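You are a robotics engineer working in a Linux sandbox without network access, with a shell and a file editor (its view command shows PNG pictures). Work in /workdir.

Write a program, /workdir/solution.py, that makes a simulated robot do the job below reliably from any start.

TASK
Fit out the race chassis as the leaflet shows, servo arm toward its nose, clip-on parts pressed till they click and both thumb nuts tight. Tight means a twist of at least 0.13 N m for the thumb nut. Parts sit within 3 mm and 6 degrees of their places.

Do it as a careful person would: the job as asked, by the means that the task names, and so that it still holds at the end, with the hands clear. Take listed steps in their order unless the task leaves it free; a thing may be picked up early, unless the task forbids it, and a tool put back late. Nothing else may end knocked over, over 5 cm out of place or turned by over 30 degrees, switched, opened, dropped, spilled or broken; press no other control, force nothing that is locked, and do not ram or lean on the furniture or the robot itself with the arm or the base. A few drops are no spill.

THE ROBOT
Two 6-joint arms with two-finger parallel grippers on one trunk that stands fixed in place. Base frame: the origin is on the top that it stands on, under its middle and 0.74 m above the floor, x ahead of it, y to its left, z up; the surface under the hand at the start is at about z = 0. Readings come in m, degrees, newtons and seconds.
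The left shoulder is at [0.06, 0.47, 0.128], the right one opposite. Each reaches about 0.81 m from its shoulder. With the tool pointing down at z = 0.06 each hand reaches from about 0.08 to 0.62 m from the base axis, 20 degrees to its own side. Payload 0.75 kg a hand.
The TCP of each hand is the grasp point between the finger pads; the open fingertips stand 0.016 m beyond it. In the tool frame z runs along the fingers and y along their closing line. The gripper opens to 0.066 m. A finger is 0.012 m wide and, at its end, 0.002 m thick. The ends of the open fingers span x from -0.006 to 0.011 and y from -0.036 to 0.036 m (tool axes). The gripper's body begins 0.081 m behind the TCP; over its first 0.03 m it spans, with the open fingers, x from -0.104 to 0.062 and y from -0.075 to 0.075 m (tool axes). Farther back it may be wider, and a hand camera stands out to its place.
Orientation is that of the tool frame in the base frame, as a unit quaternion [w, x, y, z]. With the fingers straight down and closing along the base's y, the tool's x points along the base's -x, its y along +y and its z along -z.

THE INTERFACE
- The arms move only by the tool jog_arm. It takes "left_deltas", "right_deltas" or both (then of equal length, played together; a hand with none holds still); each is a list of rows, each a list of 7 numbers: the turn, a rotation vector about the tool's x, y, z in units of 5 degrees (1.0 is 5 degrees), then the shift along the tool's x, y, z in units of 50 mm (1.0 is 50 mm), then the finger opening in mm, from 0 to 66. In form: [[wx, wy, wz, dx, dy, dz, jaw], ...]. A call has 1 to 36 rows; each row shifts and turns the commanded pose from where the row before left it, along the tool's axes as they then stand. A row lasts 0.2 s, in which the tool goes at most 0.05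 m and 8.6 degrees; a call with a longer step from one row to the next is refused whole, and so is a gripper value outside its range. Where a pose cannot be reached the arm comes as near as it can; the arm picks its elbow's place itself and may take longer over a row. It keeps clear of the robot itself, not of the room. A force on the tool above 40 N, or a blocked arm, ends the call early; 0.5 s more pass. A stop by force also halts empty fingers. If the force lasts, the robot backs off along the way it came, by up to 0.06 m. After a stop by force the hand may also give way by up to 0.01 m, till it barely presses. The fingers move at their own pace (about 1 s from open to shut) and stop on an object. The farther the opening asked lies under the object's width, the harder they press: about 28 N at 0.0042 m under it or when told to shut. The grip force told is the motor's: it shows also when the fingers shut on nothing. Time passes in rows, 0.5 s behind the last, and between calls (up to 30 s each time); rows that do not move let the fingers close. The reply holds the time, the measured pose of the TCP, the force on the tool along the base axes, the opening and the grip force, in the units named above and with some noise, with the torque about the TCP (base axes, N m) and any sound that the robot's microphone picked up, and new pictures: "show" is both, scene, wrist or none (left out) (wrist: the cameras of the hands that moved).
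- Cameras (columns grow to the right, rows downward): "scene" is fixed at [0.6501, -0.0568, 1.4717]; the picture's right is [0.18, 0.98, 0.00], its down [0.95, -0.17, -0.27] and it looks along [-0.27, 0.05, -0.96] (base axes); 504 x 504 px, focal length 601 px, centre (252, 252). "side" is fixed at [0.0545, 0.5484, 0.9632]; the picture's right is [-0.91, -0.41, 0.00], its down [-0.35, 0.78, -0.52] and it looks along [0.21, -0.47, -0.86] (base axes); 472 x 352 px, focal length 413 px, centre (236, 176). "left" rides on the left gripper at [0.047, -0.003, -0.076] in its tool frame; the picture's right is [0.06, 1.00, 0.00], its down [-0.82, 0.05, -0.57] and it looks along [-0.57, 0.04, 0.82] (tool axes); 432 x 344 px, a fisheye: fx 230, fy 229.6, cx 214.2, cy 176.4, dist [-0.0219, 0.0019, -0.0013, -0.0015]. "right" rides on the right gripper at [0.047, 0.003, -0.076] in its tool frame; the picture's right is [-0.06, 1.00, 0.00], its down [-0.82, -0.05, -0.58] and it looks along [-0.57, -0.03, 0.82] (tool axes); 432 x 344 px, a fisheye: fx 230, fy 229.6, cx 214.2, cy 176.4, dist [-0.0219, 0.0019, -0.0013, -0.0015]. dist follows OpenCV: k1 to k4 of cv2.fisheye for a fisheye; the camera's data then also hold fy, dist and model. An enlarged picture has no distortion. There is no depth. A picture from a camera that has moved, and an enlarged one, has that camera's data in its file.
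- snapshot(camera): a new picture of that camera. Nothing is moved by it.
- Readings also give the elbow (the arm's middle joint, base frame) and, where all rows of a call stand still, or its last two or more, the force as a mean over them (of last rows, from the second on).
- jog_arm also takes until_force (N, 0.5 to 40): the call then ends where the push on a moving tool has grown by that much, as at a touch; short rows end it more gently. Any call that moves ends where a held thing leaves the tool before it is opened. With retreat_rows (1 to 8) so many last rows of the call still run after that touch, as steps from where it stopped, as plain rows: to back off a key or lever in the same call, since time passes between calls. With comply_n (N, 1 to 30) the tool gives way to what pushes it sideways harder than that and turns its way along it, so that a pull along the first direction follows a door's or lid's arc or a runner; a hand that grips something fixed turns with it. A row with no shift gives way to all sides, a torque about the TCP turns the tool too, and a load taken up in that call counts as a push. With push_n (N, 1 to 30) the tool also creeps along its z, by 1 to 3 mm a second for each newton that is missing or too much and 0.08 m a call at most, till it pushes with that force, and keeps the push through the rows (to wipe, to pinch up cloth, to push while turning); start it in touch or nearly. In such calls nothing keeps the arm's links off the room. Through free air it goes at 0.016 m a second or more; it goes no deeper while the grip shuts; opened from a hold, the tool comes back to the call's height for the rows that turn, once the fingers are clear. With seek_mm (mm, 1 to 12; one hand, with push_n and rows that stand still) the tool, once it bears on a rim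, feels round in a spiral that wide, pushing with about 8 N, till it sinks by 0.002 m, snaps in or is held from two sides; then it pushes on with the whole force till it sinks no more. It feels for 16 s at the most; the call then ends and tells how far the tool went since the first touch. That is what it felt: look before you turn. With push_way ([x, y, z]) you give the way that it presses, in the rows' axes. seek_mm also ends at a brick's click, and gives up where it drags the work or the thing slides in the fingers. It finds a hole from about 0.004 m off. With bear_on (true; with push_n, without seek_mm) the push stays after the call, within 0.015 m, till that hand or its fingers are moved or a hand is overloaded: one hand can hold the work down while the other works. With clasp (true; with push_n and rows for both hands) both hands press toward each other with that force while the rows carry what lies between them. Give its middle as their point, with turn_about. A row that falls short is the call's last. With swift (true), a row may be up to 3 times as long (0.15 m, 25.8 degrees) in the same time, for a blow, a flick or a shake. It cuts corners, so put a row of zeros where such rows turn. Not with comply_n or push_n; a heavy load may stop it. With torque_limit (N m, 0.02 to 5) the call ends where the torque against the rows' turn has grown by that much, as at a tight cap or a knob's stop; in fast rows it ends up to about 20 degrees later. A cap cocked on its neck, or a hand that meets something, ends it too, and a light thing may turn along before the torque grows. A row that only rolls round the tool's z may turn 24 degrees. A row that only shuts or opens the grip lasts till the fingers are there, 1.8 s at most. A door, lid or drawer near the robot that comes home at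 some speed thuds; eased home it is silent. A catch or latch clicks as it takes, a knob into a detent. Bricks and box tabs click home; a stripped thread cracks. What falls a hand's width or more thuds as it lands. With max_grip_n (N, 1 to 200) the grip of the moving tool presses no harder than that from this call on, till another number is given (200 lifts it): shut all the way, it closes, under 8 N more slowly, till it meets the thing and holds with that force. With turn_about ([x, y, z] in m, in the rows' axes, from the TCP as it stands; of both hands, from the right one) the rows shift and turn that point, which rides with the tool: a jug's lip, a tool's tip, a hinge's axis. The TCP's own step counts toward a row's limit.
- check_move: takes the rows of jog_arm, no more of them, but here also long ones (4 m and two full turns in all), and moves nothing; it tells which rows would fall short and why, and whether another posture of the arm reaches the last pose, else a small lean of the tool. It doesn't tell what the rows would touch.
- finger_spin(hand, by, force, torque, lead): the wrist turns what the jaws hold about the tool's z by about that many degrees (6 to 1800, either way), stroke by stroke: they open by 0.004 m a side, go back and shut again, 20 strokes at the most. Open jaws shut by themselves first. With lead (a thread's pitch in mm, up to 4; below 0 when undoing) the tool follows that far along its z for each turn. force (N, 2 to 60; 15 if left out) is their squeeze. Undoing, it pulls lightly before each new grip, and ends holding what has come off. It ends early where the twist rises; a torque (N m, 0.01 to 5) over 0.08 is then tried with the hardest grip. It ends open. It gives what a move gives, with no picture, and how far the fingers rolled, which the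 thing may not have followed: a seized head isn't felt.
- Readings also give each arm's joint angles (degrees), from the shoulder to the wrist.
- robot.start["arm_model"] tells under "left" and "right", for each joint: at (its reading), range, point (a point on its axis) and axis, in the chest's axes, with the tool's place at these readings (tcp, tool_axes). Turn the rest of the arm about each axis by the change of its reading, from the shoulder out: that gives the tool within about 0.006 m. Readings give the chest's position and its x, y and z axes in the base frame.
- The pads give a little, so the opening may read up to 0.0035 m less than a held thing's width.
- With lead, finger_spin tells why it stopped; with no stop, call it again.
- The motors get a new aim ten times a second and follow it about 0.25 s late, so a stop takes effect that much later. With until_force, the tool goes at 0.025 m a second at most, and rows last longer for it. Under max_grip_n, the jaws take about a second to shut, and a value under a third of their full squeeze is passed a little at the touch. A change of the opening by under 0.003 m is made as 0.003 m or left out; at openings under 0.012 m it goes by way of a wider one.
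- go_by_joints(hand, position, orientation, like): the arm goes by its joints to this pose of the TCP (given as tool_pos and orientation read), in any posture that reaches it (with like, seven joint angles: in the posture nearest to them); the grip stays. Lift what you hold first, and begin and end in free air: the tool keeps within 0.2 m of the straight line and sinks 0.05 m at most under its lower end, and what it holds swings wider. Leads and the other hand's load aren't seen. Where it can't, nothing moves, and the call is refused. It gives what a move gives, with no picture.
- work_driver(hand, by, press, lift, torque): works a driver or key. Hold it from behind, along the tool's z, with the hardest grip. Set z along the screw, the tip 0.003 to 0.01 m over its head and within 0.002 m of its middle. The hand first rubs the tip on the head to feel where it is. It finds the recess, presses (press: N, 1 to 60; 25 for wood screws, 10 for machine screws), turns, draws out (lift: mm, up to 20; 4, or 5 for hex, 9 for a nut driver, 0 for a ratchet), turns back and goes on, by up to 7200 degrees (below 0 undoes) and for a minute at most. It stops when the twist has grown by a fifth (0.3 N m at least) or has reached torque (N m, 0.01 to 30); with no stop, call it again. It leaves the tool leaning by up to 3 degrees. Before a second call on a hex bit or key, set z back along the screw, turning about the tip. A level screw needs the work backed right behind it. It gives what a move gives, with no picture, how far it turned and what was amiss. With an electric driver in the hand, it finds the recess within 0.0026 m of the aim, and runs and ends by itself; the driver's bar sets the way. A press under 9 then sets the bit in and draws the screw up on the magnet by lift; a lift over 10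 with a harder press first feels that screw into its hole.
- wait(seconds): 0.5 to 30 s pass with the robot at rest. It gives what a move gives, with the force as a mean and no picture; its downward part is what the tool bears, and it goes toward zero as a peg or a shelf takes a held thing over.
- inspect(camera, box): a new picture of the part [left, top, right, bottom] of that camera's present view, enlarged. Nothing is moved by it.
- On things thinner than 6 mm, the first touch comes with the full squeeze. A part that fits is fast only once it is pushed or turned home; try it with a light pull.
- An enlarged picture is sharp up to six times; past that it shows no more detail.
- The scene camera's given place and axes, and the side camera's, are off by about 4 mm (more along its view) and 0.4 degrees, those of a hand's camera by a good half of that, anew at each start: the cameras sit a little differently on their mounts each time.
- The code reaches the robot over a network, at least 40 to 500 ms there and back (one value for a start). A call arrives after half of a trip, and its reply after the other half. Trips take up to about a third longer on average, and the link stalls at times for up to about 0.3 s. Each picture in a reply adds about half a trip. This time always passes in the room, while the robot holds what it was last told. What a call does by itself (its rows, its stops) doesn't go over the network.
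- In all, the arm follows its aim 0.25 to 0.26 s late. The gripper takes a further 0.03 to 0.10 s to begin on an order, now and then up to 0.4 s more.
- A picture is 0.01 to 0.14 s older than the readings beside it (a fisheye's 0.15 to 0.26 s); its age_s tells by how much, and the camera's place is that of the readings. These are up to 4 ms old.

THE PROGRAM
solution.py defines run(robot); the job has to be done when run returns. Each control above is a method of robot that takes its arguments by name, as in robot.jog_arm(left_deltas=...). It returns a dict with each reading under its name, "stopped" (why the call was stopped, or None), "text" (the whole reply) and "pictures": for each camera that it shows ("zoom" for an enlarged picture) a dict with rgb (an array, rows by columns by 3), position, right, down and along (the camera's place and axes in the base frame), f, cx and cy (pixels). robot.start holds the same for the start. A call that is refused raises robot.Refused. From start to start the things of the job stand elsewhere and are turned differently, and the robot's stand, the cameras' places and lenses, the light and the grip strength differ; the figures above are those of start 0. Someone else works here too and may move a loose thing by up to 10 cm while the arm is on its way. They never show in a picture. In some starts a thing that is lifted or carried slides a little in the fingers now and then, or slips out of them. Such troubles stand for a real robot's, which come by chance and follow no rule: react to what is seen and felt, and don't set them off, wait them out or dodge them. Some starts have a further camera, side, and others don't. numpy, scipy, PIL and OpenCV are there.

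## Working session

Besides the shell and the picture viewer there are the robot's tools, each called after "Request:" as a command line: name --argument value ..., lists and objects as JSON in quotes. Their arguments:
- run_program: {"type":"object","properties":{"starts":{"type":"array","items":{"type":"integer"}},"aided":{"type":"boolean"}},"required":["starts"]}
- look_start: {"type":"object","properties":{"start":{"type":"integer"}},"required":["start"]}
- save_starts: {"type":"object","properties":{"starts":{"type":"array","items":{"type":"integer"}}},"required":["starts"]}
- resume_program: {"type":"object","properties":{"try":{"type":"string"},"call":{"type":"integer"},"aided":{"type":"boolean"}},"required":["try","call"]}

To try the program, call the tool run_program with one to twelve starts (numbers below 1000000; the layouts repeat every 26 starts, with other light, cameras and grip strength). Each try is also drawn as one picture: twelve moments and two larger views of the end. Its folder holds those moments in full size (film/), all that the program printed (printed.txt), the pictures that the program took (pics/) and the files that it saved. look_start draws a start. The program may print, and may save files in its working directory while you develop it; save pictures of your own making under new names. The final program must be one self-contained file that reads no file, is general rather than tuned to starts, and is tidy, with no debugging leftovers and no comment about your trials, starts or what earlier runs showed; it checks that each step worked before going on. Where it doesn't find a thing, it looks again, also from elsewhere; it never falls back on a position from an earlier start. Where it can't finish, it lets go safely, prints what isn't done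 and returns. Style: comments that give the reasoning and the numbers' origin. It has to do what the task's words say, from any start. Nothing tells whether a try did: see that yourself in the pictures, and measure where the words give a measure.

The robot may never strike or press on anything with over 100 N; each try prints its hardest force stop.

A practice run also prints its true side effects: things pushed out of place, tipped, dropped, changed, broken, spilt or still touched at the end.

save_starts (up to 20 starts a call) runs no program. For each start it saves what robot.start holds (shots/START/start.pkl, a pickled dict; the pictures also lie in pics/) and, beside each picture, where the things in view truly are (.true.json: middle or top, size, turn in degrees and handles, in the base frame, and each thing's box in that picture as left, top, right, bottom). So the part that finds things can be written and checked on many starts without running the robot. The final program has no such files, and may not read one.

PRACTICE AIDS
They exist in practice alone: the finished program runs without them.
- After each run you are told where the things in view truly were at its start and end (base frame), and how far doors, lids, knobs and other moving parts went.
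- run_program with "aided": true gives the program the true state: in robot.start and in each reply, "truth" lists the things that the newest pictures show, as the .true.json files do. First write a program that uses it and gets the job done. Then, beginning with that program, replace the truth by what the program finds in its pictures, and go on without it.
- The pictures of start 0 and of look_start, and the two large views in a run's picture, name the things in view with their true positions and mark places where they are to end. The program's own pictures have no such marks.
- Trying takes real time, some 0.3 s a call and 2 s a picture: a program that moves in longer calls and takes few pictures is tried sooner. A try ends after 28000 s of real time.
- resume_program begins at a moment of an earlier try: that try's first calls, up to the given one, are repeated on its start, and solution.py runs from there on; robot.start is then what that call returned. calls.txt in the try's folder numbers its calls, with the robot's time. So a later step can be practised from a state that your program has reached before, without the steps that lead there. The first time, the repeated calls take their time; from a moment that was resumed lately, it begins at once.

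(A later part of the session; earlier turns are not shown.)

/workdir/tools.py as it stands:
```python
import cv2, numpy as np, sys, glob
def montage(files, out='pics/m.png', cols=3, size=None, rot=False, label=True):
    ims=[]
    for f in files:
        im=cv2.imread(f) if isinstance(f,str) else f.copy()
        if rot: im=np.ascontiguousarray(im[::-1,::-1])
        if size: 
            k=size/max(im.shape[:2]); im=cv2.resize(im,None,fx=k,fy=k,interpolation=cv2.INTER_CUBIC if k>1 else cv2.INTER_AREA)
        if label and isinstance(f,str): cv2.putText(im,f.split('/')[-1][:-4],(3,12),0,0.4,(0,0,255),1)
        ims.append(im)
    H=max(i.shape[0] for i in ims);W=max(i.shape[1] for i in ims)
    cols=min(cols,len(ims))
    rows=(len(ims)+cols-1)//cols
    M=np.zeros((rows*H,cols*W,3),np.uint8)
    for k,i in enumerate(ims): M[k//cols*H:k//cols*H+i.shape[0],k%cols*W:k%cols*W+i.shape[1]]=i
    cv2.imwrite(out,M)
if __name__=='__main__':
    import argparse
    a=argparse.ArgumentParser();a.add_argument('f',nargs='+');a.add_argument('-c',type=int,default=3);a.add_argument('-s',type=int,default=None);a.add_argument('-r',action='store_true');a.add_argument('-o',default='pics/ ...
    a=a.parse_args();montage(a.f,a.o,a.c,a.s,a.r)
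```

```bash
cd /workdir; cat src/f_arm.py src/a_geometry.py
```

```text
# ----------------------------------------------------------------------------
# The arms
# ----------------------------------------------------------------------------

# Lengths of the links, from robot.start["arm_model"].
UPPER_ARM, FOREARM, WRIST = np.array([59.55, 0, 300]), 300.0, 199.8
# The joints' ranges less a margin. The elbow keeps 25 degrees away from full stretch, because
# nearer to it the robot follows its rows badly.
JOINTS_LOW = np.array([-165, -98, 36, -110, 8, -168])
JOINTS_HIGH = np.array([165, 66, 170, 110, 122, 168])
# Torque for each degree that a joint trails its aim (N m), from pressing on the table.
JOINT_STIFFNESS = np.radians([43, 265, 227, 10.4, 37, 10.4])
OPEN = 66.0
TIP = np.array([0, 0, 16.0])
# At this height of the TCP a held part passes 20 mm over the chassis' rear tower.
TRAVEL_HEIGHT = 170.0


class Stopped(Exception):
    """A move ended before its last row."""


def upright(yaw):
    """The tool's turn with the fingers straight down; at yaw 0 the camera is on the robot's side."""
    return turn(Z * yaw) @ turn(Y * 180)


class Arm:
    """One arm. Its readings differ from the true joints by offsets that are found by sight."""

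    def __init__(self, robot, name, sounds):
        self.robot, self.name, self.side = robot, name, -1 if name == 'left' else 1
        start = robot.start
        self.shoulder = 1000 * np.add(start['arm_model'][name]['point'][1], start['chest position'])
        self.offsets = np.zeros(6)
        self.lens = start['pictures'][name]
        self.mount = inv(self.read_pose(start)) @ camera_pose(self.lens)
        self.told_mount = self.mount.copy()
        self.take_in(start)
        self.aim, self.jaw, self.in_step = self.reading.copy(), OPEN, False
        self.trim, self.sounds = np.zeros((2, 6)), sounds

    # Kinematics

    def chain(self, q):
        """The tool's pose, and a point on each joint's axis with the axis itself."""
        T, points, axes = shift(*self.shoulder), [], []
        spin = Z * self.side
        links = [(0, 0, 0), (0, 0, 0), UPPER_ARM, (0, 0, FOREARM), (0, 0, 0), (0, 0, 0)]
        for link, axis, degrees in zip(links, [spin, Y, Y, spin, Y, spin], q):
            T = T @ shift(*link) @ turn(axis * degrees)
            points.append(T[:3, 3])
            axes.append(T[:3, :3] @ axis)
        return T @ shift(z=WRIST), np.array(points), np.array(axes)

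    def place(self, q):
        return self.chain(q)[0]

    def rates(self, q, point=(0, 0, 0)):
        """Turn and shift of a point of the tool for one degree of each joint."""
        T, points, axes = self.chain(q)
        return np.c_[axes, np.cross(axes, apply(T, point) - points) * math.radians(1)].T

    def solve(self, T, slack=0.0):
        """The joints, elbow up, that give this pose; None if it is out of reach."""
        x, y, z = apply(T, (0, 0, -WRIST)) - self.shoulder
        reach, upper = math.hypot(x, y, z), length(UPPER_ARM)
        bend = (reach ** 2 - upper ** 2 - FOREARM ** 2) / (2 * upper * FOREARM)
        # With the wrist right over the shoulder, the waist could stand any way.
        if abs(bend) >= 1 or math.hypot(x, y) < 60 - 3 * slack:
            return None
        kink = math.degrees(math.atan2(UPPER_ARM[0], UPPER_ARM[2]))
        rise = math.acos((reach ** 2 + upper ** 2 - FOREARM ** 2) / (2 * reach * upper))
        waist = math.degrees(math.atan2(y, x))
        shoulder = math.degrees(math.atan2(math.hypot(x, y), z) - rise) - kink
        elbow = math.degrees(math.acos(bend)) + kink
        W = inv(turn(Z * waist) @ turn(Y * (shoulder + elbow))) @ T
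        roll, pitch, twist = np.degrees([math.atan2(W[1, 2], W[0, 2]), math.acos(min(W[2, 2], 1)),
                                         math.atan2(W[2, 1], -W[2, 0])])
        q = np.array([waist * self.side, shoulder, elbow, roll * self.side, pitch, twist * self.side])
        return q if (q > JOINTS_LOW - slack).all() and (q < JOINTS_HIGH + slack).all() else None

    # Readings

    def read_pose(self, reply):
        w, x, y, z = reply[self.name + '_orientation']
        return pose(Rotation.from_quat([x, y, z, w]).as_matrix(),
                    np.multiply(reply[self.name + '_tool_pos'], 1000))

    def take_in(self, reply):
        # The joints are told to 0.1 degree only; the tool's pose gives the next digit.
        q = np.delete(reply[self.name + '_joint angles'], 2)
        J = self.rates(q) / 0.04
        error = gap(self.read_pose(reply), self.place(q)) / 0.04
        self.reading = q + np.linalg.solve(J.T @ J + np.eye(6) / 0.04 ** 2, J.T @ error)
        self.width, self.squeeze = 1000 * reply[self.name + '_gripper_width'], reply[self.name + '_grip_force']
        self.reply = reply  # DEBUG

    @property
    def joints(self):
        return self.reading + self.offsets

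    @property
    def tool(self):
        return self.place(self.joints)

    @property
    def eye(self):
        return self.tool @ self.mount

    # Sight

    def zoom(self, point, size):
        """An enlarged picture of about size mm round a point."""
        lens, local = self.lens, apply(inv(self.eye), point)
        off_axis = math.radians(angle(local, Z))
        off_axis *= np.polyval([*lens['dist'][::-1], 1], off_axis ** 2)
        pixel = (lens['cx'], lens['cy']) + lens['f'] * off_axis * unit(local[:2])
        height, width = lens['rgb'].shape[:2]
        half = np.clip(lens['f'] * math.atan2(size / 2, length(local)), width / 12, height / 2)
        pixel = np.clip(pixel, half, (width - half, height - half))
        reply = self.robot.inspect(camera=self.name, box=[int(v) for v in (*pixel - half, *pixel + half)])
        return Picture(reply['pictures']['zoom'], self.eye)

    def viewpoint(self, point, distance, yaw, slant):
        """The tool pose that shows a point in the clear, just ahead of the open fingers.

        The line of sight runs slant degrees from straight down, toward the heading yaw.
        """
        sight = turn(Y * -16)[:3, 2]
        T = upright(yaw) @ turn(Y * (16 - slant))
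        return shift(*(point - apply(T, self.mount[:3, 3] + sight * distance))) @ T

    # Moves

    def call(self, control, **arguments):
        reply = getattr(self.robot, control)(**arguments)
        self.take_in(reply)
        self.sounds += re.findall('snap|pop', reply.get('heard') or '')
        return reply

    def idle_aim(self):
        """The aim at which the joints carry the arm and no more; at any other, they creep."""
        return self.reading + self.lead(self.joints).mean(0)

    def lose_step(self, why):
        """After a stop the robot holds the arm where it is, and counts further rows from there."""
        self.aim, self.in_step = self.idle_aim(), False
        raise Stopped(why)

    def set_aim(self, aim):
        """A short step by the joints. It is more exact than a row, and rows add up from it."""
        T = self.place(aim)
        x, y, z, w = Rotation.from_matrix(T[:3, :3]).as_quat()
        try:
            reply = self.call('go_by_joints', hand=self.name, position=(T[:3, 3] / 1000).tolist(),
                              orientation=[float(v) for v in (w, x, y, z)],
                              like=np.insert(aim, 2, 0).tolist())
        except self.robot.Refused:
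            return self.play([aim], hold=1)
        self.aim, self.in_step = aim, True
        if reply['stopped']:
            self.lose_step(reply['stopped'])

    def play(self, aims, jaw=None, hold=0, **options):
        """Leads the aim through these joint readings, in rows that jog_arm takes."""
        self.jaw = self.jaw if jaw is None else float(np.clip(jaw, 0, OPEN))
        steps, q, T = [], self.aim, self.place(self.aim)
        pending = list(aims)
        pending += (pending[-1:] or [q]) * hold
        while pending:
            T_next = self.place(pending[0])
            step = inv(T) @ T_next
            if length(step[:3, 3]) > 49 or length(turn_of(step)) > 8.5:
                pending.insert(0, (q + pending[0]) / 2)
                continue
            q, T = pending.pop(0), T_next
            steps.append((q, [*(turn_of(step) / 5), *(step[:3, 3] / 50), self.jaw]))
        for first in range(0, len(steps), 36):
            batch = steps[first:first + 36]
            rows = [[float(v) for v in row] for _, row in batch]
            reply = self.call('jog_arm', **{self.name + '_deltas': rows}, **options)
            self.aim = batch[-1][0].copy()
            if reply['stopped'] or 'out of reach' in reply['text']:
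                self.lose_step(reply['stopped'] or 'out of reach')

    def lead(self, q):
        """How far the aim has to lie from joints that are falling (row 0) or rising (row 1).

        Measured by rocking each joint: the shoulder's sag and friction grow with the reach.
        """
        reach = length(apply(self.place(q), (0, 0, -WRIST))[:2] - self.shoulder[:2])
        sag = np.array([0, 0.06 - 0.0031 * reach, -0.3, 0, 0, 0])
        friction = np.array([0.15, 0.35 + 0.0019 * reach, 0.38, 0.15, 0.19, 0.1])
        return np.array([sag - friction, sag + friction]) + self.trim

    def aim_for(self, q, q_before):
        """The aim that brings the joints from q_before to q against their friction."""
        rising = (1 + np.clip((q - q_before) / 0.05, -1, 1)) / 2
        low, high = self.lead(q)
        return q - self.offsets + low + (high - low) * rising

    def learn_lead(self, asked):
        """Notes how far each joint that was asked to move, in free air, trails its aim."""
        surplus = self.aim - self.reading - self.lead(self.joints)
        if self.reading[2] < JOINTS_LOW[2] + 2:
            return
        if np.abs(surplus).min(0).max() > 2:
            # That is more than friction: the robot's command isn't what it is taken to be.
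            self.lose_step('the arm fell behind')
        surplus = np.clip(surplus, -0.6, 0.6)
        for j in np.flatnonzero(np.abs(asked) > 0.05):
            k = int(asked[j] > 0)
            self.trim[k, j] += 0.4 * surplus[k, j]
            self.trim[1 - k, j] += 0.15 * surplus[k, j]

    def follow(self, path, jaw=None, hold=1, free=True):
        path = [self.joints] + path
        # The way that each joint goes is judged over the last few rows.
        aims = [self.aim_for(q, path[max(0, k - 3)]) for k, q in enumerate(path[1:])]
        # The robot may leave out steps of under half a degree; a brief roll makes it take them.
        self.play(aims[:-1] + [aims[-1] + (0, 0, 0, 0, 0, 1.2), aims[-1]], jaw, hold)
        if free:
            self.learn_lead(path[-1] - path[max(0, len(path) - 5)])

    def line(self, T, start=None, pace=12.0):
        """Joints along the straight line to T, at most pace mm or half as many degrees apart."""
        start = self.tool if start is None else start
        step = gap(T, start)
        count = math.ceil(max(length(step[3:]), 2 * length(step[:3]), 0.1) / pace)
        path = [self.solve(nudge(start, step * k / count, start[:3, 3]), slack=10)
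                for k in range(1, count + 1)]
        if any(q is None for q in path):
            raise Stopped('out of reach')
        return path

    def glide(self, T, pace=12.0, jaw=None, hold=1, free=True):
        """Moves the tool along a straight line to T."""
        self.follow(self.line(T, pace=pace), jaw, hold, free)

    def settle(self, T, point=TIP, within=0.5, tries=8):
        """Works off what friction has left of the way to T, judged at a point of the tool."""
        trim = self.trim.copy()
        for _ in range(tries):
            error = gap(T, self.tool, point)
            if length(error[3:5]) < within and abs(error[5]) < 2.5 * within and length(error[:3]) < 0.7:
                return
            if length(error[3:]) > 8 or length(error[:3]) > 4:
                self.glide(T)
            else:
                q, before = self.line(T)[-1], self.joints
                self.set_aim(self.aim_for(q, before))
                self.learn_lead(q - before)
        if length(gap(T, self.tool, point)[3:]) > 2:
            # Something is in the way, and what seemed to be friction was contact.
            self.trim = trim

    def raised(self, T, height, pivot=(0, 0, 0), elbow=0):
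        """T lifted to this height; where the elbow would have to stretch, the tool leans outward."""
        T = shift(z=max(0.0, height - T[2, 3])) @ T
        axis = np.cross(unit((T[:3, 3] - self.shoulder) * (1, 1, 0)), Z)
        for lean in itertools.chain(range(0, 50, 2), range(-2, -30, -2)):
            leaning = nudge(T, np.r_[axis * lean, 0, 0, 0], apply(T, pivot))
            q = self.solve(leaning)
            if q is not None and q[2] > elbow:
                return leaning
        raise Stopped('out of reach')

    def lift(self, height):
        self.glide(self.raised(self.tool, self.tool[2, 3] + height), pace=6, free=False)

    def standing(self, tip, roll):
        """The tool as upright as the reach allows, its tips at a point and its last joint at roll."""
        bearing = math.degrees(math.atan2(*(tip - self.shoulder)[1::-1]))
        for lean in range(50):
            T = shift(*tip) @ upright(bearing) @ turn(Y * -lean) @ shift(*-TIP)
            if self.solve(T) is not None:
                return T @ turn(Z * roll)
        return shift(*tip)

    def sweep(self, T, height):
        """Joints that lead across to above T, at about this height."""
        start = self.joints
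        way = self.solve(self.raised(T, height)) - start
        count = math.ceil(np.abs(way / (3, 3, 4, 5, 5, 7)).max()) + 2
        path = [start + way * (1 - math.cos(math.pi * k / count)) / 2 for k in range(1, count + 1)]
        # Joints that turn evenly may let the tool dip on the way.
        return [q if self.place(q)[2, 3] > height - 10
                else self.solve(self.raised(self.place(q), height - 10)) for q in path]

    def travel(self, T, jaw=None, height=TRAVEL_HEIGHT):
        """Goes up to a safe height, across, and straight down to T."""
        if self.tool[2, 3] < height - 10:
            self.glide(self.raised(self.tool, height), pace=20, hold=0, free=False)
        if not self.in_step:
            self.ease()
        self.follow(self.sweep(T, height), jaw, hold=2)
        if T[2, 3] < height - 0.1:
            self.glide(T, pace=15, hold=2)

    def yield_to(self, q, force, point):
        """How far the joints give when a point of the tool presses with this force (N, base axes)."""
        torque = self.rates(q, point)[3:].T @ force / math.radians(1) / 1000
        return torque / JOINT_STIFFNESS

    def sinking_aim(self, q):
        """The aim at which a tool that comes from above stops at these joints."""
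        return self.aim_for(q, self.solve(shift(z=4) @ self.place(q), slack=20))

    def press(self, T, force, point, pace=3.0):
        """Moves on to T, and there builds up a downward force at a point of the tool.

        The aims allow for each joint's give, so that the push has no sideways part.
        """
        path = [self.joints] + self.line(T, pace=pace)
        aims = [self.aim_for(q, path[0]) for q in path[1:]]
        aims[-1] = self.sinking_aim(path[-1])
        give, steps = self.yield_to(path[-1], -Z * force, point), math.ceil(force / 4)
        self.play(aims + [aims[-1] + give * (k + 1) / steps for k in range(steps)], hold=1)

    def ease(self, bearing=False):
        """Takes the load off the joints, so that the hand neither creeps nor springs when it lets go.

        bearing: their friction still leans downward, since a slight pull would undo a clip.
        """
        self.set_aim(self.sinking_aim(self.joints) if bearing else self.idle_aim())

    def roll(self, to, **options):
        """Turns the last joint alone, in one call; upward is clockwise from above."""
        twists = np.linspace(self.aim[5], to * self.side - self.offsets[5], 37)[1:]
        self.play([np.r_[self.aim[:5], twist] for twist in twists], **options)

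    def set_jaw(self, jaw, limit=200):
        self.play([self.aim], jaw, hold=2, max_grip_n=limit)
import collections
import contextlib
import functools
import itertools
import math
import re

import cv2
import numpy as np
from scipy.spatial.transform import Rotation

# ----------------------------------------------------------------------------
# Poses: 4 x 4 matrices. Lengths are in mm and angles in degrees throughout.
# ----------------------------------------------------------------------------

X, Y, Z = np.eye(3)


def unit(v):
    v = np.asarray(v, float)
    return v / np.maximum(np.linalg.norm(v, axis=-1, keepdims=True), 1e-12)


def pose(rotation=None, place=(0, 0, 0)):
    T = np.eye(4)
    if rotation is not None:
        T[:3, :3] = rotation
    T[:3, 3] = place
    return T


def shift(x=0.0, y=0.0, z=0.0):
    return pose(place=(x, y, z))


def turn(vector):
    """The pose that turns about this vector by its length."""
    return pose(cv2.Rodrigues(np.radians(np.asarray(vector, float)))[0])


def turn_of(T):
    return Rotation.from_matrix(T[:3, :3]).as_rotvec(degrees=True)


def inv(T):
    return pose(T[:3, :3].T, -T[:3, :3].T @ T[:3, 3])


def apply(T, points):
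    return np.asarray(points, float) @ T[:3, :3].T + T[:3, 3]


def nudge(T, step, about):
    """T, turned by step[:3] about a point and shifted by step[3:], both in outer axes."""
    return shift(*(about + step[3:])) @ turn(step[:3]) @ shift(*-about) @ T


def gap(T, T0, point=(0, 0, 0)):
    """The step that takes T0 to T, about a point that is given in their own frame."""
    return np.r_[turn_of(T @ inv(T0)), apply(T, point) - apply(T0, point)]


def angle(a, b):
    return math.degrees(math.acos(np.clip(unit(a) @ unit(b), -1, 1)))


def wrap(degrees, period=360):
    return (degrees + period / 2) % period - period / 2


def length(v):
    return float(np.linalg.norm(v))
```

```bash
cd /workdir; cat src/d_vision.py src/e_spotting.py
```

```text
# ----------------------------------------------------------------------------
# Fitting shapes to pictures
# ----------------------------------------------------------------------------

def camera_pose(data):
    """Where the robot tells that a picture's camera is; its x is right and its y down."""
    axes = np.c_[data['right'], data['down'], data['along']]
    return pose(Rotation.from_matrix(axes).as_matrix(), np.multiply(data['position'], 1000))


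class Picture:
    """An enlarged picture, and the pose of its camera in some working frame."""

    def __init__(self, data, frame):
        self.rgb, self.f, self.frame = data['rgb'], data['f'], frame
        self.centre = np.array([data['cx'], data['cy']]) - 0.5
        self.size = self.rgb.shape[1::-1]
        self._slopes, self._nearness = {}, {}

    def project(self, points):
        local = apply(inv(self.frame), points)
        return local[..., :2] / np.maximum(local[..., 2:], 1.0) * self.f + self.centre

    def ray(self, pixel):
        pixel = np.asarray(pixel, float)
        local = np.concatenate([(pixel - self.centre) / self.f, np.ones_like(pixel[..., :1])], -1)
        return unit(local) @ self.frame[:3, :3].T

    def holds(self, pixels, margin=3):
        return ((pixels >= margin) & (pixels < np.subtract(self.size, margin + 1))).all(-1)

    def overhead(self, middle, size, grain):
        """The picture as if its camera looked straight down: size mm round a point, grain mm a pixel."""
        eye, count = self.frame[:3, 3], int(size / grain)
        centre = count / 2 + (eye - middle)[:2] * (1, -1) / grain
        plan = Picture({'rgb': np.empty((count, count, 3)), 'f': (eye[2] - middle[2]) / grain,
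                        'cx': centre[0], 'cy': centre[1]}, shift(*eye) @ turn(X * 180))
        pixels = self.project(eye + 100 * plan.ray(np.stack(np.meshgrid(range(count), range(count)), -1)))
        plan.rgb = sample(self.rgb, np.clip(pixels, 0, np.subtract(self.size, 1)))
        return plan

    def on_level(self, pixels, height):
        """The points at this height that the pixels show."""
        eye, ray = self.frame[:3, 3], self.ray(pixels)
        return eye + ray * (height - eye[2]) / np.minimum(ray[..., 2:], -0.05)

    def slopes(self, blur):
        """Colour slopes to the right and downward, in grey levels for a whole step."""
        if blur not in self._slopes:
            smooth = cv2.GaussianBlur(self.rgb.astype(np.float32), (0, 0), blur)
            gain = math.hypot(blur, 0.8) * math.sqrt(2 * math.pi) / 8
            self._slopes[blur] = [cv2.Sobel(smooth, cv2.CV_32F, dx, 1 - dx, scale=gain)
                                  for dx in (1, 0)]
        return self._slopes[blur]

    def nearness(self, kind, scale):
        """For 16 ways of leaving a face of this kind: how near each pixel is to such an edge.

        The maps are shrunk by scale, and an edge counts for about three of their pixels.
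        """
        if (kind, scale) not in self._nearness:
            small = cv2.resize(self.rgb.astype(np.float32), None, None, 1 / scale, 1 / scale, cv2.INTER_AREA)
            right, down = (cv2.Sobel(small, cv2.CV_32F, dx, 1 - dx, scale=0.25) for dx in (1, 0))
            maps = []
            for a in np.arange(16) * np.pi / 8:
                nx, ny = math.cos(a), math.sin(a)
                rise, skew = right * nx + down * ny, right * ny - down * nx
                size = np.maximum((rise ** 2).mean(2) - 3 * (skew ** 2).mean(2), 0)
                size *= np.where(rise @ LEAVING[kind] < 0, 0.03, 1)
                strength = size / (size + 22 ** 2)
                spread = [cv2.dilate(strength, np.ones((n, n))) * w for n, w in [(1, 1), (3, 0.85), (5, 0.5)]]
                maps.append(np.pad(np.max(spread, 0), 1))
            self._nearness[kind, scale] = np.array(maps)
        return self._nearness[kind, scale]


def sample(image, pixels):
    pixels = pixels.astype(np.float32)
    return cv2.remap(image, pixels[..., 0], pixels[..., 1], cv2.INTER_LINEAR)


def visible_edges(shape, T, picture, others=(), stride=1):
    """Indices of the edge samples that the picture should show; others: (shape, pose) in the way."""
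    eye = apply(inv(T), picture.frame[:3, 3])
    which = np.arange(0, len(shape.point), stride)
    place, _, _, faces = shape.edge_points(eye, which)
    keep = faces & picture.holds(picture.project(apply(T, place)))
    which, place = which[keep], place[keep]
    keep = ~shape.hides(eye, place + unit(eye - place) * 0.3)
    for other, at in others:
        to_other = inv(at) @ T
        keep[keep] = ~other.hides(apply(to_other, eye), apply(to_other, place[keep]), grow=0.6)
    return which[keep]


def project_edges(shape, T, picture, which):
    """Each sample's pixel, its outward normal there, whether it is on an outline, and its rates.

    Rates: pixels across the edge for each degree of turn about the middle and each mm of shift.
    """
    place, across, outline, _ = shape.edge_points(apply(inv(T), picture.frame[:3, 3]), which)
    place, across = apply(T, place), across @ T[:3, :3].T
    pixel = picture.project(place)
    along = unit(picture.project(place + 0.1 * shape.along[which] @ T[:3, :3].T) - pixel)
    normal = along[:, ::-1] * (1, -1)
    outward = ((picture.project(place + 0.1 * across) - pixel) * normal).sum(1)
    push = across * (np.abs(outward) / 0.1)[:, None]
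    rates = np.c_[np.cross(place - apply(T, shape.middle), push) * math.radians(1), push]
    return pixel, normal * np.where(outward < 0, -1, 1)[:, None], outline, rates


class Edges:
    """The edges that a picture shows within reach (pixels) of a shape's edge samples."""

    def __init__(self, shape, T, picture, which, reach, drift=(0, 0)):
        self.pixel, self.normal, self.outline, self.rates = project_edges(shape, T, picture, which)
        self.pixel += drift
        self.share = shape.share[which]

        blur = 0.8 if reach < 7 else 1.4 if reach < 16 else 2.2
        step = blur / 0.8 * 0.75
        offsets = np.arange(-math.ceil(reach / step) - 1, math.ceil(reach / step) + 2) * step
        line = self.pixel[:, None] + offsets[:, None] * self.normal[:, None]
        right, down = (sample(s, line) for s in picture.slopes(blur))
        nx, ny = self.normal[:, 0, None, None], self.normal[:, 1, None, None]
        rise, skew = right * nx + down * ny, right * ny - down * nx
        # Steps that run more than 30 degrees off the edge's own way belong to something else.
        size = np.sqrt(np.maximum((rise ** 2).mean(2) - 3 * (skew ** 2).mean(2), 0))
        wanted = np.array([LEAVING[c] for c in shape.colour[which]])
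        wanted *= (self.outline | shape.is_mark[which])[:, None]
        size *= np.where((rise * wanted[:, None]).sum(2) < 0, 0.25, 1)
        before, size, after = size[:, :-2], size[:, 1:-1], size[:, 2:]
        peak = (size > before) & (size >= after) & picture.holds(line[:, 1:-1], 2)
        bend = np.minimum(before + after - 2 * size, -1e-6)
        self.offset = offsets[1:-1] + np.clip((before - after) / (2 * bend), -1, 1) * step
        # Grain stays under 5 grey levels; from about 30 on a step is surely an edge.
        self.strength = peak * size ** 2 / (size ** 2 + 18 ** 2) * (size > 4)
        self.strength *= np.sqrt(size / np.maximum(size.max(1, keepdims=True), 1))

    def match(self, moved, spread):
        """Each sample's likely offset and its weight, were the samples moved so far."""
        near = self.strength * np.exp(-0.5 * ((self.offset - moved[:, None]) / spread) ** 2)
        total = near.sum(1)
        return (near * self.offset).sum(1) / (total + 1e-9), self.share * total / (total + 0.1)


class Fit:
    """A pose, how well the edges pin it down, and the share of so many samples that found an edge."""

    def __init__(self, T, information, support, count):
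        self.T, self.information, self.support, self.count = T, information, support, count


def fit(shape, T, pictures, reach, doubt, others=(), stride=1, least=2.5):
    """Moves a shape from T onto the edges in the pictures, looking ever less far (reach, pixels).

    doubt: how far off T may be (3 turns, 3 shifts). Views from different postures disagree
    by up to 1.5 mm, so each of several pictures may also drift sideways by itself.
    """
    prior, unknowns = T, 6 + 2 * len(pictures)
    drift_doubt = [(0.5 if len(pictures) > 1 else 1e-3) * p.f / length(apply(T, shape.middle) - p.frame[:3, 3])
                   for p in pictures]
    stiffness = np.diag(np.r_[doubt, np.repeat(drift_doubt, 2)] ** -2.0)
    drifts = np.zeros((len(pictures), 2))
    while True:
        sets = []
        for k, picture in enumerate(pictures):
            which = visible_edges(shape, T, picture, others, stride)
            if len(which):
                edges = Edges(shape, T, picture, which, reach, drifts[k])
                sets.append((edges, np.c_[edges.rates, np.kron(np.eye(len(pictures))[k], edges.normal)]))
        if not sets:
            return Fit(T, np.zeros((6, 6)), 0.0, 0)
        away, step = np.r_[gap(T, prior, shape.middle), drifts.ravel()], np.zeros(unknowns)
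        for spread in np.geomspace(reach / 2, max(reach / 4.5, 0.7), 8):
            information, pull = np.zeros((unknowns, unknowns)), np.zeros(unknowns)
            for edges, rates in sets:
                offset, weight = edges.match(rates @ step, spread)
                # Neighbouring samples err alike, so each counts as if it were 3 spreads off.
                weighted = rates.T * weight * stride / (3 * spread) ** 2
                information += weighted @ rates
                pull += weighted @ offset
            step = np.linalg.solve(information + stiffness, pull - stiffness @ away)
        T = nudge(T, step[:6], apply(T, shape.middle))
        drifts += step[6:].reshape(-1, 2)
        if reach <= least:
            count = sum(edges.share.sum() for edges, _ in sets)
            found = sum(edges.match(rates @ step, 0.8)[1].sum() for edges, rates in sets)
            return Fit(T, information[:6, :6], found / count, count * stride)
        reach = max(least, reach * 0.6)


def search(shape, poses, shifts, pictures, coarse, others=(), stride=2, keep=4):
    """Tries every pose with every shift; returns the best few that differ, with their scores.

    coarse: the size of a pixel (mm) at which the pictures are compared.
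    """
    found = []
    for T in poses:
        total, count = np.zeros(len(shifts)), 1e-9
        for picture in pictures:
            which = visible_edges(shape, T, picture, others, stride)
            if len(which) < 5:
                continue
            pixel, normal, outline, _ = project_edges(shape, T, picture, which)
            middle = apply(T, shape.middle)
            local = apply(inv(picture.frame), middle)
            scale = max(1, round(2 * coarse * picture.f / local[2]) / 2)
            # A shift moves the outline as a whole and makes it grow or shrink.
            grown = local[2] / apply(inv(picture.frame), middle + shifts)[:, 2]
            at = picture.project(middle + shifts) + (pixel - picture.project(middle))[:, None] * grown[:, None]
            at = ((at + 0.5) / scale + 1).astype(int)
            way = np.round(np.arctan2(normal[:, 1], normal[:, 0]) * 8 / np.pi).astype(int) % 16
            kinds = np.where(outline | shape.is_mark[which], shape.colour[which], 'any')
            for kind in set(kinds):
                maps, those = picture.nearness(kind, scale), kinds == kind
                x, y = (np.clip(at[those, :, k], 0, maps.shape[2 - k] - 1) for k in (0, 1))
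                total += shape.share[which[those]] @ maps[way[those, None], y, x]
            count += shape.share[which].sum()
        found.append((total.max() / count, shift(*shifts[total.argmax()]) @ T))
    best = []
    for score, T in sorted(found, key=lambda f: -f[0]):
        if len(best) < keep and all(shape.apart(T, U) > 3 * coarse for _, U in best):
            best.append((score, T))
    return best


def grid(*ranges):
    return np.array(list(itertools.product(*ranges)), float)


def steps(reach, step):
    return np.arange(-math.floor(reach / step), math.floor(reach / step) + 1) * step


def slide(shape, T, picture, point, reach):
    """T, swung about the camera by up to reach pixels, so that its edges best meet the picture's."""
    which = visible_edges(shape, T, picture, stride=3)
    if not len(which):
        return T
    pixel, normal, outline, _ = project_edges(shape, T, picture, which)
    shifts = grid(steps(reach, 3), steps(reach, 3))
    right, down = (sample(s, pixel[:, None] + shifts) for s in picture.slopes(2.2))
    nx, ny = normal[:, 0, None, None], normal[:, 1, None, None]
    rise, skew = right * nx + down * ny, right * ny - down * nx
    size = np.maximum((rise ** 2).mean(2) - 3 * (skew ** 2).mean(2), 0)
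    wanted = np.array([LEAVING[c] for c in shape.colour[which]]) * (outline | shape.is_mark[which])[:, None]
    size *= (rise * wanted[:, None]).sum(2) >= 0
    best = shifts[(shape.share[which] @ (size / (size + 30 ** 2))).argmax()]
    eye = picture.frame[:3, 3]
    a, b = unit(point - eye), picture.ray(picture.project(point) + best)
    return nudge(T, np.r_[unit(np.cross(a, b)) * angle(a, b), 0, 0, 0], eye)
# ----------------------------------------------------------------------------
# Spotting parts by their colours
# ----------------------------------------------------------------------------

# Middle hue, its range either way, and least saturation; the boards' wood has hue 30 to 45.
HUES = {'red': (0, 13, 0.5), 'yellow': (55, 10, 0.6), 'green': (140, 35, 0.36),
        'blue': (222, 20, 0.4), 'purple': (278, 28, 0.3)}


def colour_masks(picture, grain):
    """Where the picture (grain mm a pixel) shows each of the kit's colours."""
    def disk(mm):
        return cv2.getStructuringElement(cv2.MORPH_ELLIPSE, (2 * round(mm / grain / 2) + 1,) * 2)

    smooth = cv2.GaussianBlur(picture.rgb.astype(np.float32), (0, 0), 0.8)
    hue, saturation, value = cv2.split(cv2.cvtColor(smooth, cv2.COLOR_RGB2HSV))
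    # Grain gives very dark pixels any hue, so a colour also needs 14 grey levels of chroma.
    masks = {name: (np.abs(wrap(hue - middle)) < reach) & (saturation > least) & (saturation * value > 14)
             for name, (middle, reach, least) in HUES.items()}
    masks = {name: cv2.morphologyEx(np.uint8(mask), cv2.MORPH_CLOSE, disk(4)) for name, mask in masks.items()}
    # What is grey or black stands out by its edges from the ground, which is smooth and wide.
    rough = np.hypot(*picture.slopes(1.2)).max(2) > 16 + 0.06 * value
    rough = cv2.morphologyEx(np.uint8(rough), cv2.MORPH_CLOSE, disk(3))
    count, labels, stats, _ = cv2.connectedComponentsWithStats(1 - rough, connectivity=4)
    bright = np.bincount(labels.ravel(), value.ravel(), count) / np.maximum(stats[:, 4], 1) > 0.5 * np.median(value)
    ground = (stats[:, 4] * grain ** 2 > 500) & bright & (np.arange(count) > 0)
    coloured = cv2.dilate(sum(masks[name] for name in ('red', 'yellow', 'green', 'blue')), disk(4))
    masks['grey'] = np.uint8(~ground[labels] & (coloured == 0))
    return {name: cv2.morphologyEx(mask, cv2.MORPH_OPEN, disk({'grey': 13, 'yellow': 7}.get(name, 2.5)))
            for name, mask in masks.items()}


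class Spot:
    """A patch of one colour: its middle, and the area (mm2) within its outline."""

    def __init__(self, colour, place, area, whole, picture):
        self.colour, self.place, self.area, self.whole, self.picture = colour, place, area, whole, picture


def spots_in(picture, hidden, height):
    """The coloured patches in a picture; hidden marks the pixels that don't count."""
    grain = length(picture.on_level(np.divide(picture.size, 2), height) - picture.frame[:3, 3]) / picture.f
    clear = cv2.erode(np.uint8(~hidden), np.ones((5, 5)), borderValue=0)
    spots = []
    for colour, mask in colour_masks(picture, grain).items():
        for outline in cv2.findContours(mask * ~hidden, cv2.RETR_EXTERNAL, cv2.CHAIN_APPROX_NONE)[0]:
            x, y = outline[:, 0].T
            hull = picture.on_level(cv2.convexHull(outline)[:, 0], height)
            moments = cv2.moments(hull[:, :2].astype(np.float32))
            if moments['m00'] > 60:
                place = np.array([moments['m10'], moments['m01'], height * moments['m00']]) / moments['m00']
                spots.append(Spot(colour, place, moments['m00'], clear[y, x].all(), picture))
    return spots


def silhouette(picture, things, grow=0):
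    """The pixels that these things cover; each is a shape with its pose."""
    mask = np.zeros(picture.size[::-1], np.uint8)
    for shape, T in things:
        for solid in shape.solids:
            corners = apply(T, solid.corners + solid.rounding * np.sign(solid.corners - solid.corners.mean(0)))
            if apply(inv(picture.frame), corners)[:, 2].max() > 10:
                cv2.fillConvexPoly(mask, cv2.convexHull(picture.project(corners).round().astype(np.int32)), 1)
    return cv2.dilate(mask, np.ones((2 * grow + 1,) * 2)) > 0


def changes(before, after):
    """What is new in a fixed camera's picture: how striking each patch is, and its middle pixel."""
    old, new = (cv2.GaussianBlur(p.rgb.astype(np.float32), (0, 0), 1.2) + 10 for p in (before, after))
    new *= np.median(old / new, axis=(0, 1))
    # The chassis may have shifted by two pixels on its jig, and grain stays under 12 grey levels.
    near = np.ones((5, 5))
    excess = np.clip(np.maximum(new - cv2.dilate(old, near), cv2.erode(old, near) - new).max(2) - 12, 0, 30)
    count, labels = cv2.connectedComponents(cv2.dilate(np.uint8(excess > 0), np.ones((11, 11))))
    patches = [cv2.moments(excess * (labels == k)) for k in range(1, count)]
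    return [(m['m00'], np.array([m['m10'], m['m01']]) / m['m00']) for m in patches if m['m00'] > 150]


def lying(part, attitudes, point, step):
    """The poses in which a part, in any of these attitudes and headings, lies under a point."""
    poses = []
    for attitude in attitudes:
        # Upright or overturned, a part repeats itself within a turn.
        span = 360 / part.repeats if abs(attitude[2, 2]) > 0.999 else 360
        count = math.ceil(math.radians(span) * part.shape.radius / step)
        poses += [resting(part, turn(Z * span * k / count) @ attitude, point[:2]) for k in range(count)]
    return poses


def weight_of(seen):
    """The edges found beyond what chance would give. Parts seldom lie upside down."""
    return seen.count * (seen.support - 0.3) * (1 + 0.2 * min(0.0, seen.T[2, 2]))


def refit(part, T, pictures, others):
    stride = max(1, round(part.shape.radius / 30))
    return fit(part.shape, T, pictures, 18, (10, 10, 10, 5, 5, 5), others, stride)


def lettering(T, pictures):
    """How much redder the battery's label is at its maker's name than diagonally opposite."""
    name = grid(np.arange(-33, 13), np.arange(10, 15), [24.8])
    redness = 0.0
    for picture, sign in itertools.product(pictures, (1, -1)):
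        rgb = sample(picture.rgb, picture.project(apply(T, name * (sign, sign, 1)))[None]).mean((0, 1))
        redness += sign * (rgb[0] - rgb[1])
    return redness


def which_way(part, T, pictures, others):
    """A box has the same outline when it is turned round or over; only its marks tell.

    Returns the best fit, and whether another way round fits nearly as well.
    """
    fits = [refit(part, T @ twin, pictures, others) for twin in part.twins]
    if part.name == 'battery':
        # Its terminals are too faint to tell its ends apart.
        fits = [f for f in fits if f.T[2, 2] < 0.5 or lettering(f.T, pictures) > 0] or fits
    best, *rest = sorted(fits, key=weight_of, reverse=True)
    return best, any(weight_of(f) > 0.88 * weight_of(best) for f in rest)


def recognise(part, pictures, point, reach, others, aloft, stages):
    """Fits of a part that lies within reach of a point, in these stages of its attitudes.

    It lies on the table or a board, or else aloft, at about the point's own height.
    """
    shape, fits = part.shape, []
    coarse, stride = 0.55 + shape.radius / 70, max(2, round(shape.radius / 12))
    shifts = grid(steps(reach, 1.6 * coarse), steps(reach, 1.6 * coarse), steps(12, 3) if aloft else (0, 3, 6))
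    for attitudes, step in (part.attitudes + part.tumbled * part.dropped)[stages]:
        poses = lying(part, attitudes, point, step * coarse)
        if aloft:
            poses = [shift(z=point[2] - apply(T, shape.middle)[2]) @ T for T in poses]
        found = search(shape, poses, shifts, pictures, coarse, others, stride)
        fits += [refit(part, T, pictures, others) for _, T in found]
        if max(fits, key=weight_of).support > part.clear + 0.15:
            break
    return fits
```

```bash
cd /workdir; cat rec.py build.py ed.py lg.sh sv.py; ls; ls runs | tail -20
```

```text
import pickle,traceback,time
np.set_printoptions(precision=2,suppress=True,linewidth=200)
class Rec:
    def __init__(s,robot): s.r=robot;s.start=robot.start;s.Refused=robot.Refused;s.log=[('start',robot.start)];s.tag='';s.truth={};s.base=0;s.first=robot.start
    def __getattr__(s,n):
        def f(**k):
            try: r=getattr(s.r,n)(**k)
            except s.Refused as e: s.log.append((n,s.tag,k,str(e)));raise
            s.log.append((n,s.tag,k,r));return r
        return f
    def save(s): pickle.dump(s.log,open('log.pkl','wb'));pickle.dump(KEPT,open('kept.pkl','wb'))
def draw(p,shape,T,others,text,k=1.0):
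    im=cv2.resize(p.rgb[...,::-1],None,fx=k,fy=k,interpolation=cv2.INTER_CUBIC)
    w=visible_edges(shape,T,p,others) if shape else []
    if len(w):
        e=Edges(shape,T,p,w,2.5);_,wt=e.match(np.zeros(len(w)),0.8);wt=wt/e.share
        for u,g in zip(e.pixel,wt):
            cv2.circle(im,tuple(int(v) for v in np.round(((u+.5)*k-.5)*16)),12,(0,255,0) if g>.5 else (255,0,255),-1,cv2.LINE_AA,4)
    im=np.ascontiguousarray(im[::-1,::-1]);cv2.putText(im,text,(3,16),0,0.55,(0,0,255),2)
    return im
def _note(self,*w): print(f'[{len(self.R.log)-1}]',*[round(float(x),2) if isinstance(x,float) else x for x in w])
def _show(self,pictures,shape,T,others=(),tag=''):
    for i,p in enumerate(pictures):
        n=len(self.R.log)-len(pictures)+i
        cv2.imwrite(f'v{n:04d}{tag}.jpg',draw(p,shape,T,others,f'{n}'))
Job.note=_note;Job.show=_show
KEPT=[]
def _plain(x):
    if isinstance(x,Picture): return dict(rgb=x.rgb,f=x.f,cx=x.centre[0]+.5,cy=x.centre[1]+.5,frame=x.frame)
    if isinstance(x,(list,tuple)): return [_plain(v) for v in x]
    return x
def _keep(self,*a): KEPT.append([len(self.R.log)-1]+_plain(a))
Job.keep=_keep
def run(robot):
    R=Rec(robot);J=Job(R);J.R=R;t0=time.process_time()
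    try: J.do()
    finally: R.save()
    print('cpu',round(time.process_time()-t0),'calls',len(R.log))
"""build.py [extras..] -> solution.py ; without extras the DEBUG lines are stripped (the final program)."""
import sys,glob
def build(extra=None):
    s='\n\n\n'.join(open(f).read().strip('\n') for f in sorted(glob.glob('/workdir/src/*.py')))+'\n'
    if not extra: s=''.join(l for l in s.splitlines(True) if '# DEBUG' not in l).replace('\n\n\n    #','\n\n    #')
    for f in extra or []: s+='\n\n'+open(f).read()
    open('/workdir/solution.py','w').write(s)
if __name__=='__main__': build(sys.argv[1:])
def sub(p,pairs):
    s=open(p).read()
    for a,b in pairs:
        if isinstance(a,tuple):
            assert s.count(a[0])==1,(p,a[0],s.count(a[0]))
            i=s.index(a[0]);j=s.index(a[1],i) if a[1] else len(s);s=s[:i]+b+s[j:]
        else:
            assert s.count(a)==1,(p,a,s.count(a));s=s.replace(a,b)
    open(p,'w').write(s)
#!/bin/bash
# lg.sh RUN_start from to : log lines between two calls
awk -v a=$2 -v b=$3 '{if (match($0,/^\[[0-9]+\]/)) n=substr($0,2,RLENGTH-2)+0; if (n>=a && n<=b) print}' runs/$1/printed.txt | cut -c1-${4:-170}
import sys,glob,cv2
from tools import montage
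run=sys.argv[1];run=sorted(glob.glob('runs/*'))[-1] if run=='-' else sorted(glob.glob(f'runs/{run}*'))[0]
ids=[a for a in sys.argv[2:] if not a.startswith(('c','s'))];cols=[int(a[1:]) for a in sys.argv[2:] if a[0]=='c'] or [4];size=[int(a[1:]) for a in sys.argv[2:] if a[0]=='s'] or [None]
F=[]
for a in ids:
    lo,hi=map(int,a.split('-')) if '-' in a else (int(a),int(a))
    F+=[f for f in sorted(glob.glob(run+'/v*.jpg')) if lo<=int(f.split('/v')[-1][:4])<=hi]
montage([cv2.imread(f) for f in F],cols=cols[0],size=size[0])
armfit.py
base0.py
build.py
ch0.pkl
ch1.pkl
ch2.pkl
data.py
dev.py
ed.py
fit_chassis.py
fit_parts.py
lg.sh
mkresume.py
p1.py
parts0.pkl
pics
plot.py
rec.py
replay.py
rl.py
runs
shots
showlog.py
solution.py
src
start0
states
sv.py
t1.py
t10.py
t11.py
t12.py
t13.py
t14.py
t15.py
t16.py
t17.py
t18.py
t19.py
t2.py
t20.py
t21.py
t22.py
t23.py
t24.py
t25.py
t26.py
t27.py
t3.py
t30.py
t4.py
t5.py
t6.py
t7.py
t8.py
t9.py
t_nut.py
t_plan.py
tools.py
wing.pkl
x1.py
x2.py
x3.py
x4.py
x5.py
x6.py
x7.py
x8.py
x9.py
028_start37
029_start37
030_start27
030_start28
030_start30
030_start31
030_start36
030_start37
031_start27
032_start24
032_start27
032_start3
032_start31
032_start37
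032_start8
033_start3
034_start3
035_start3
036_start3
037_start3
```

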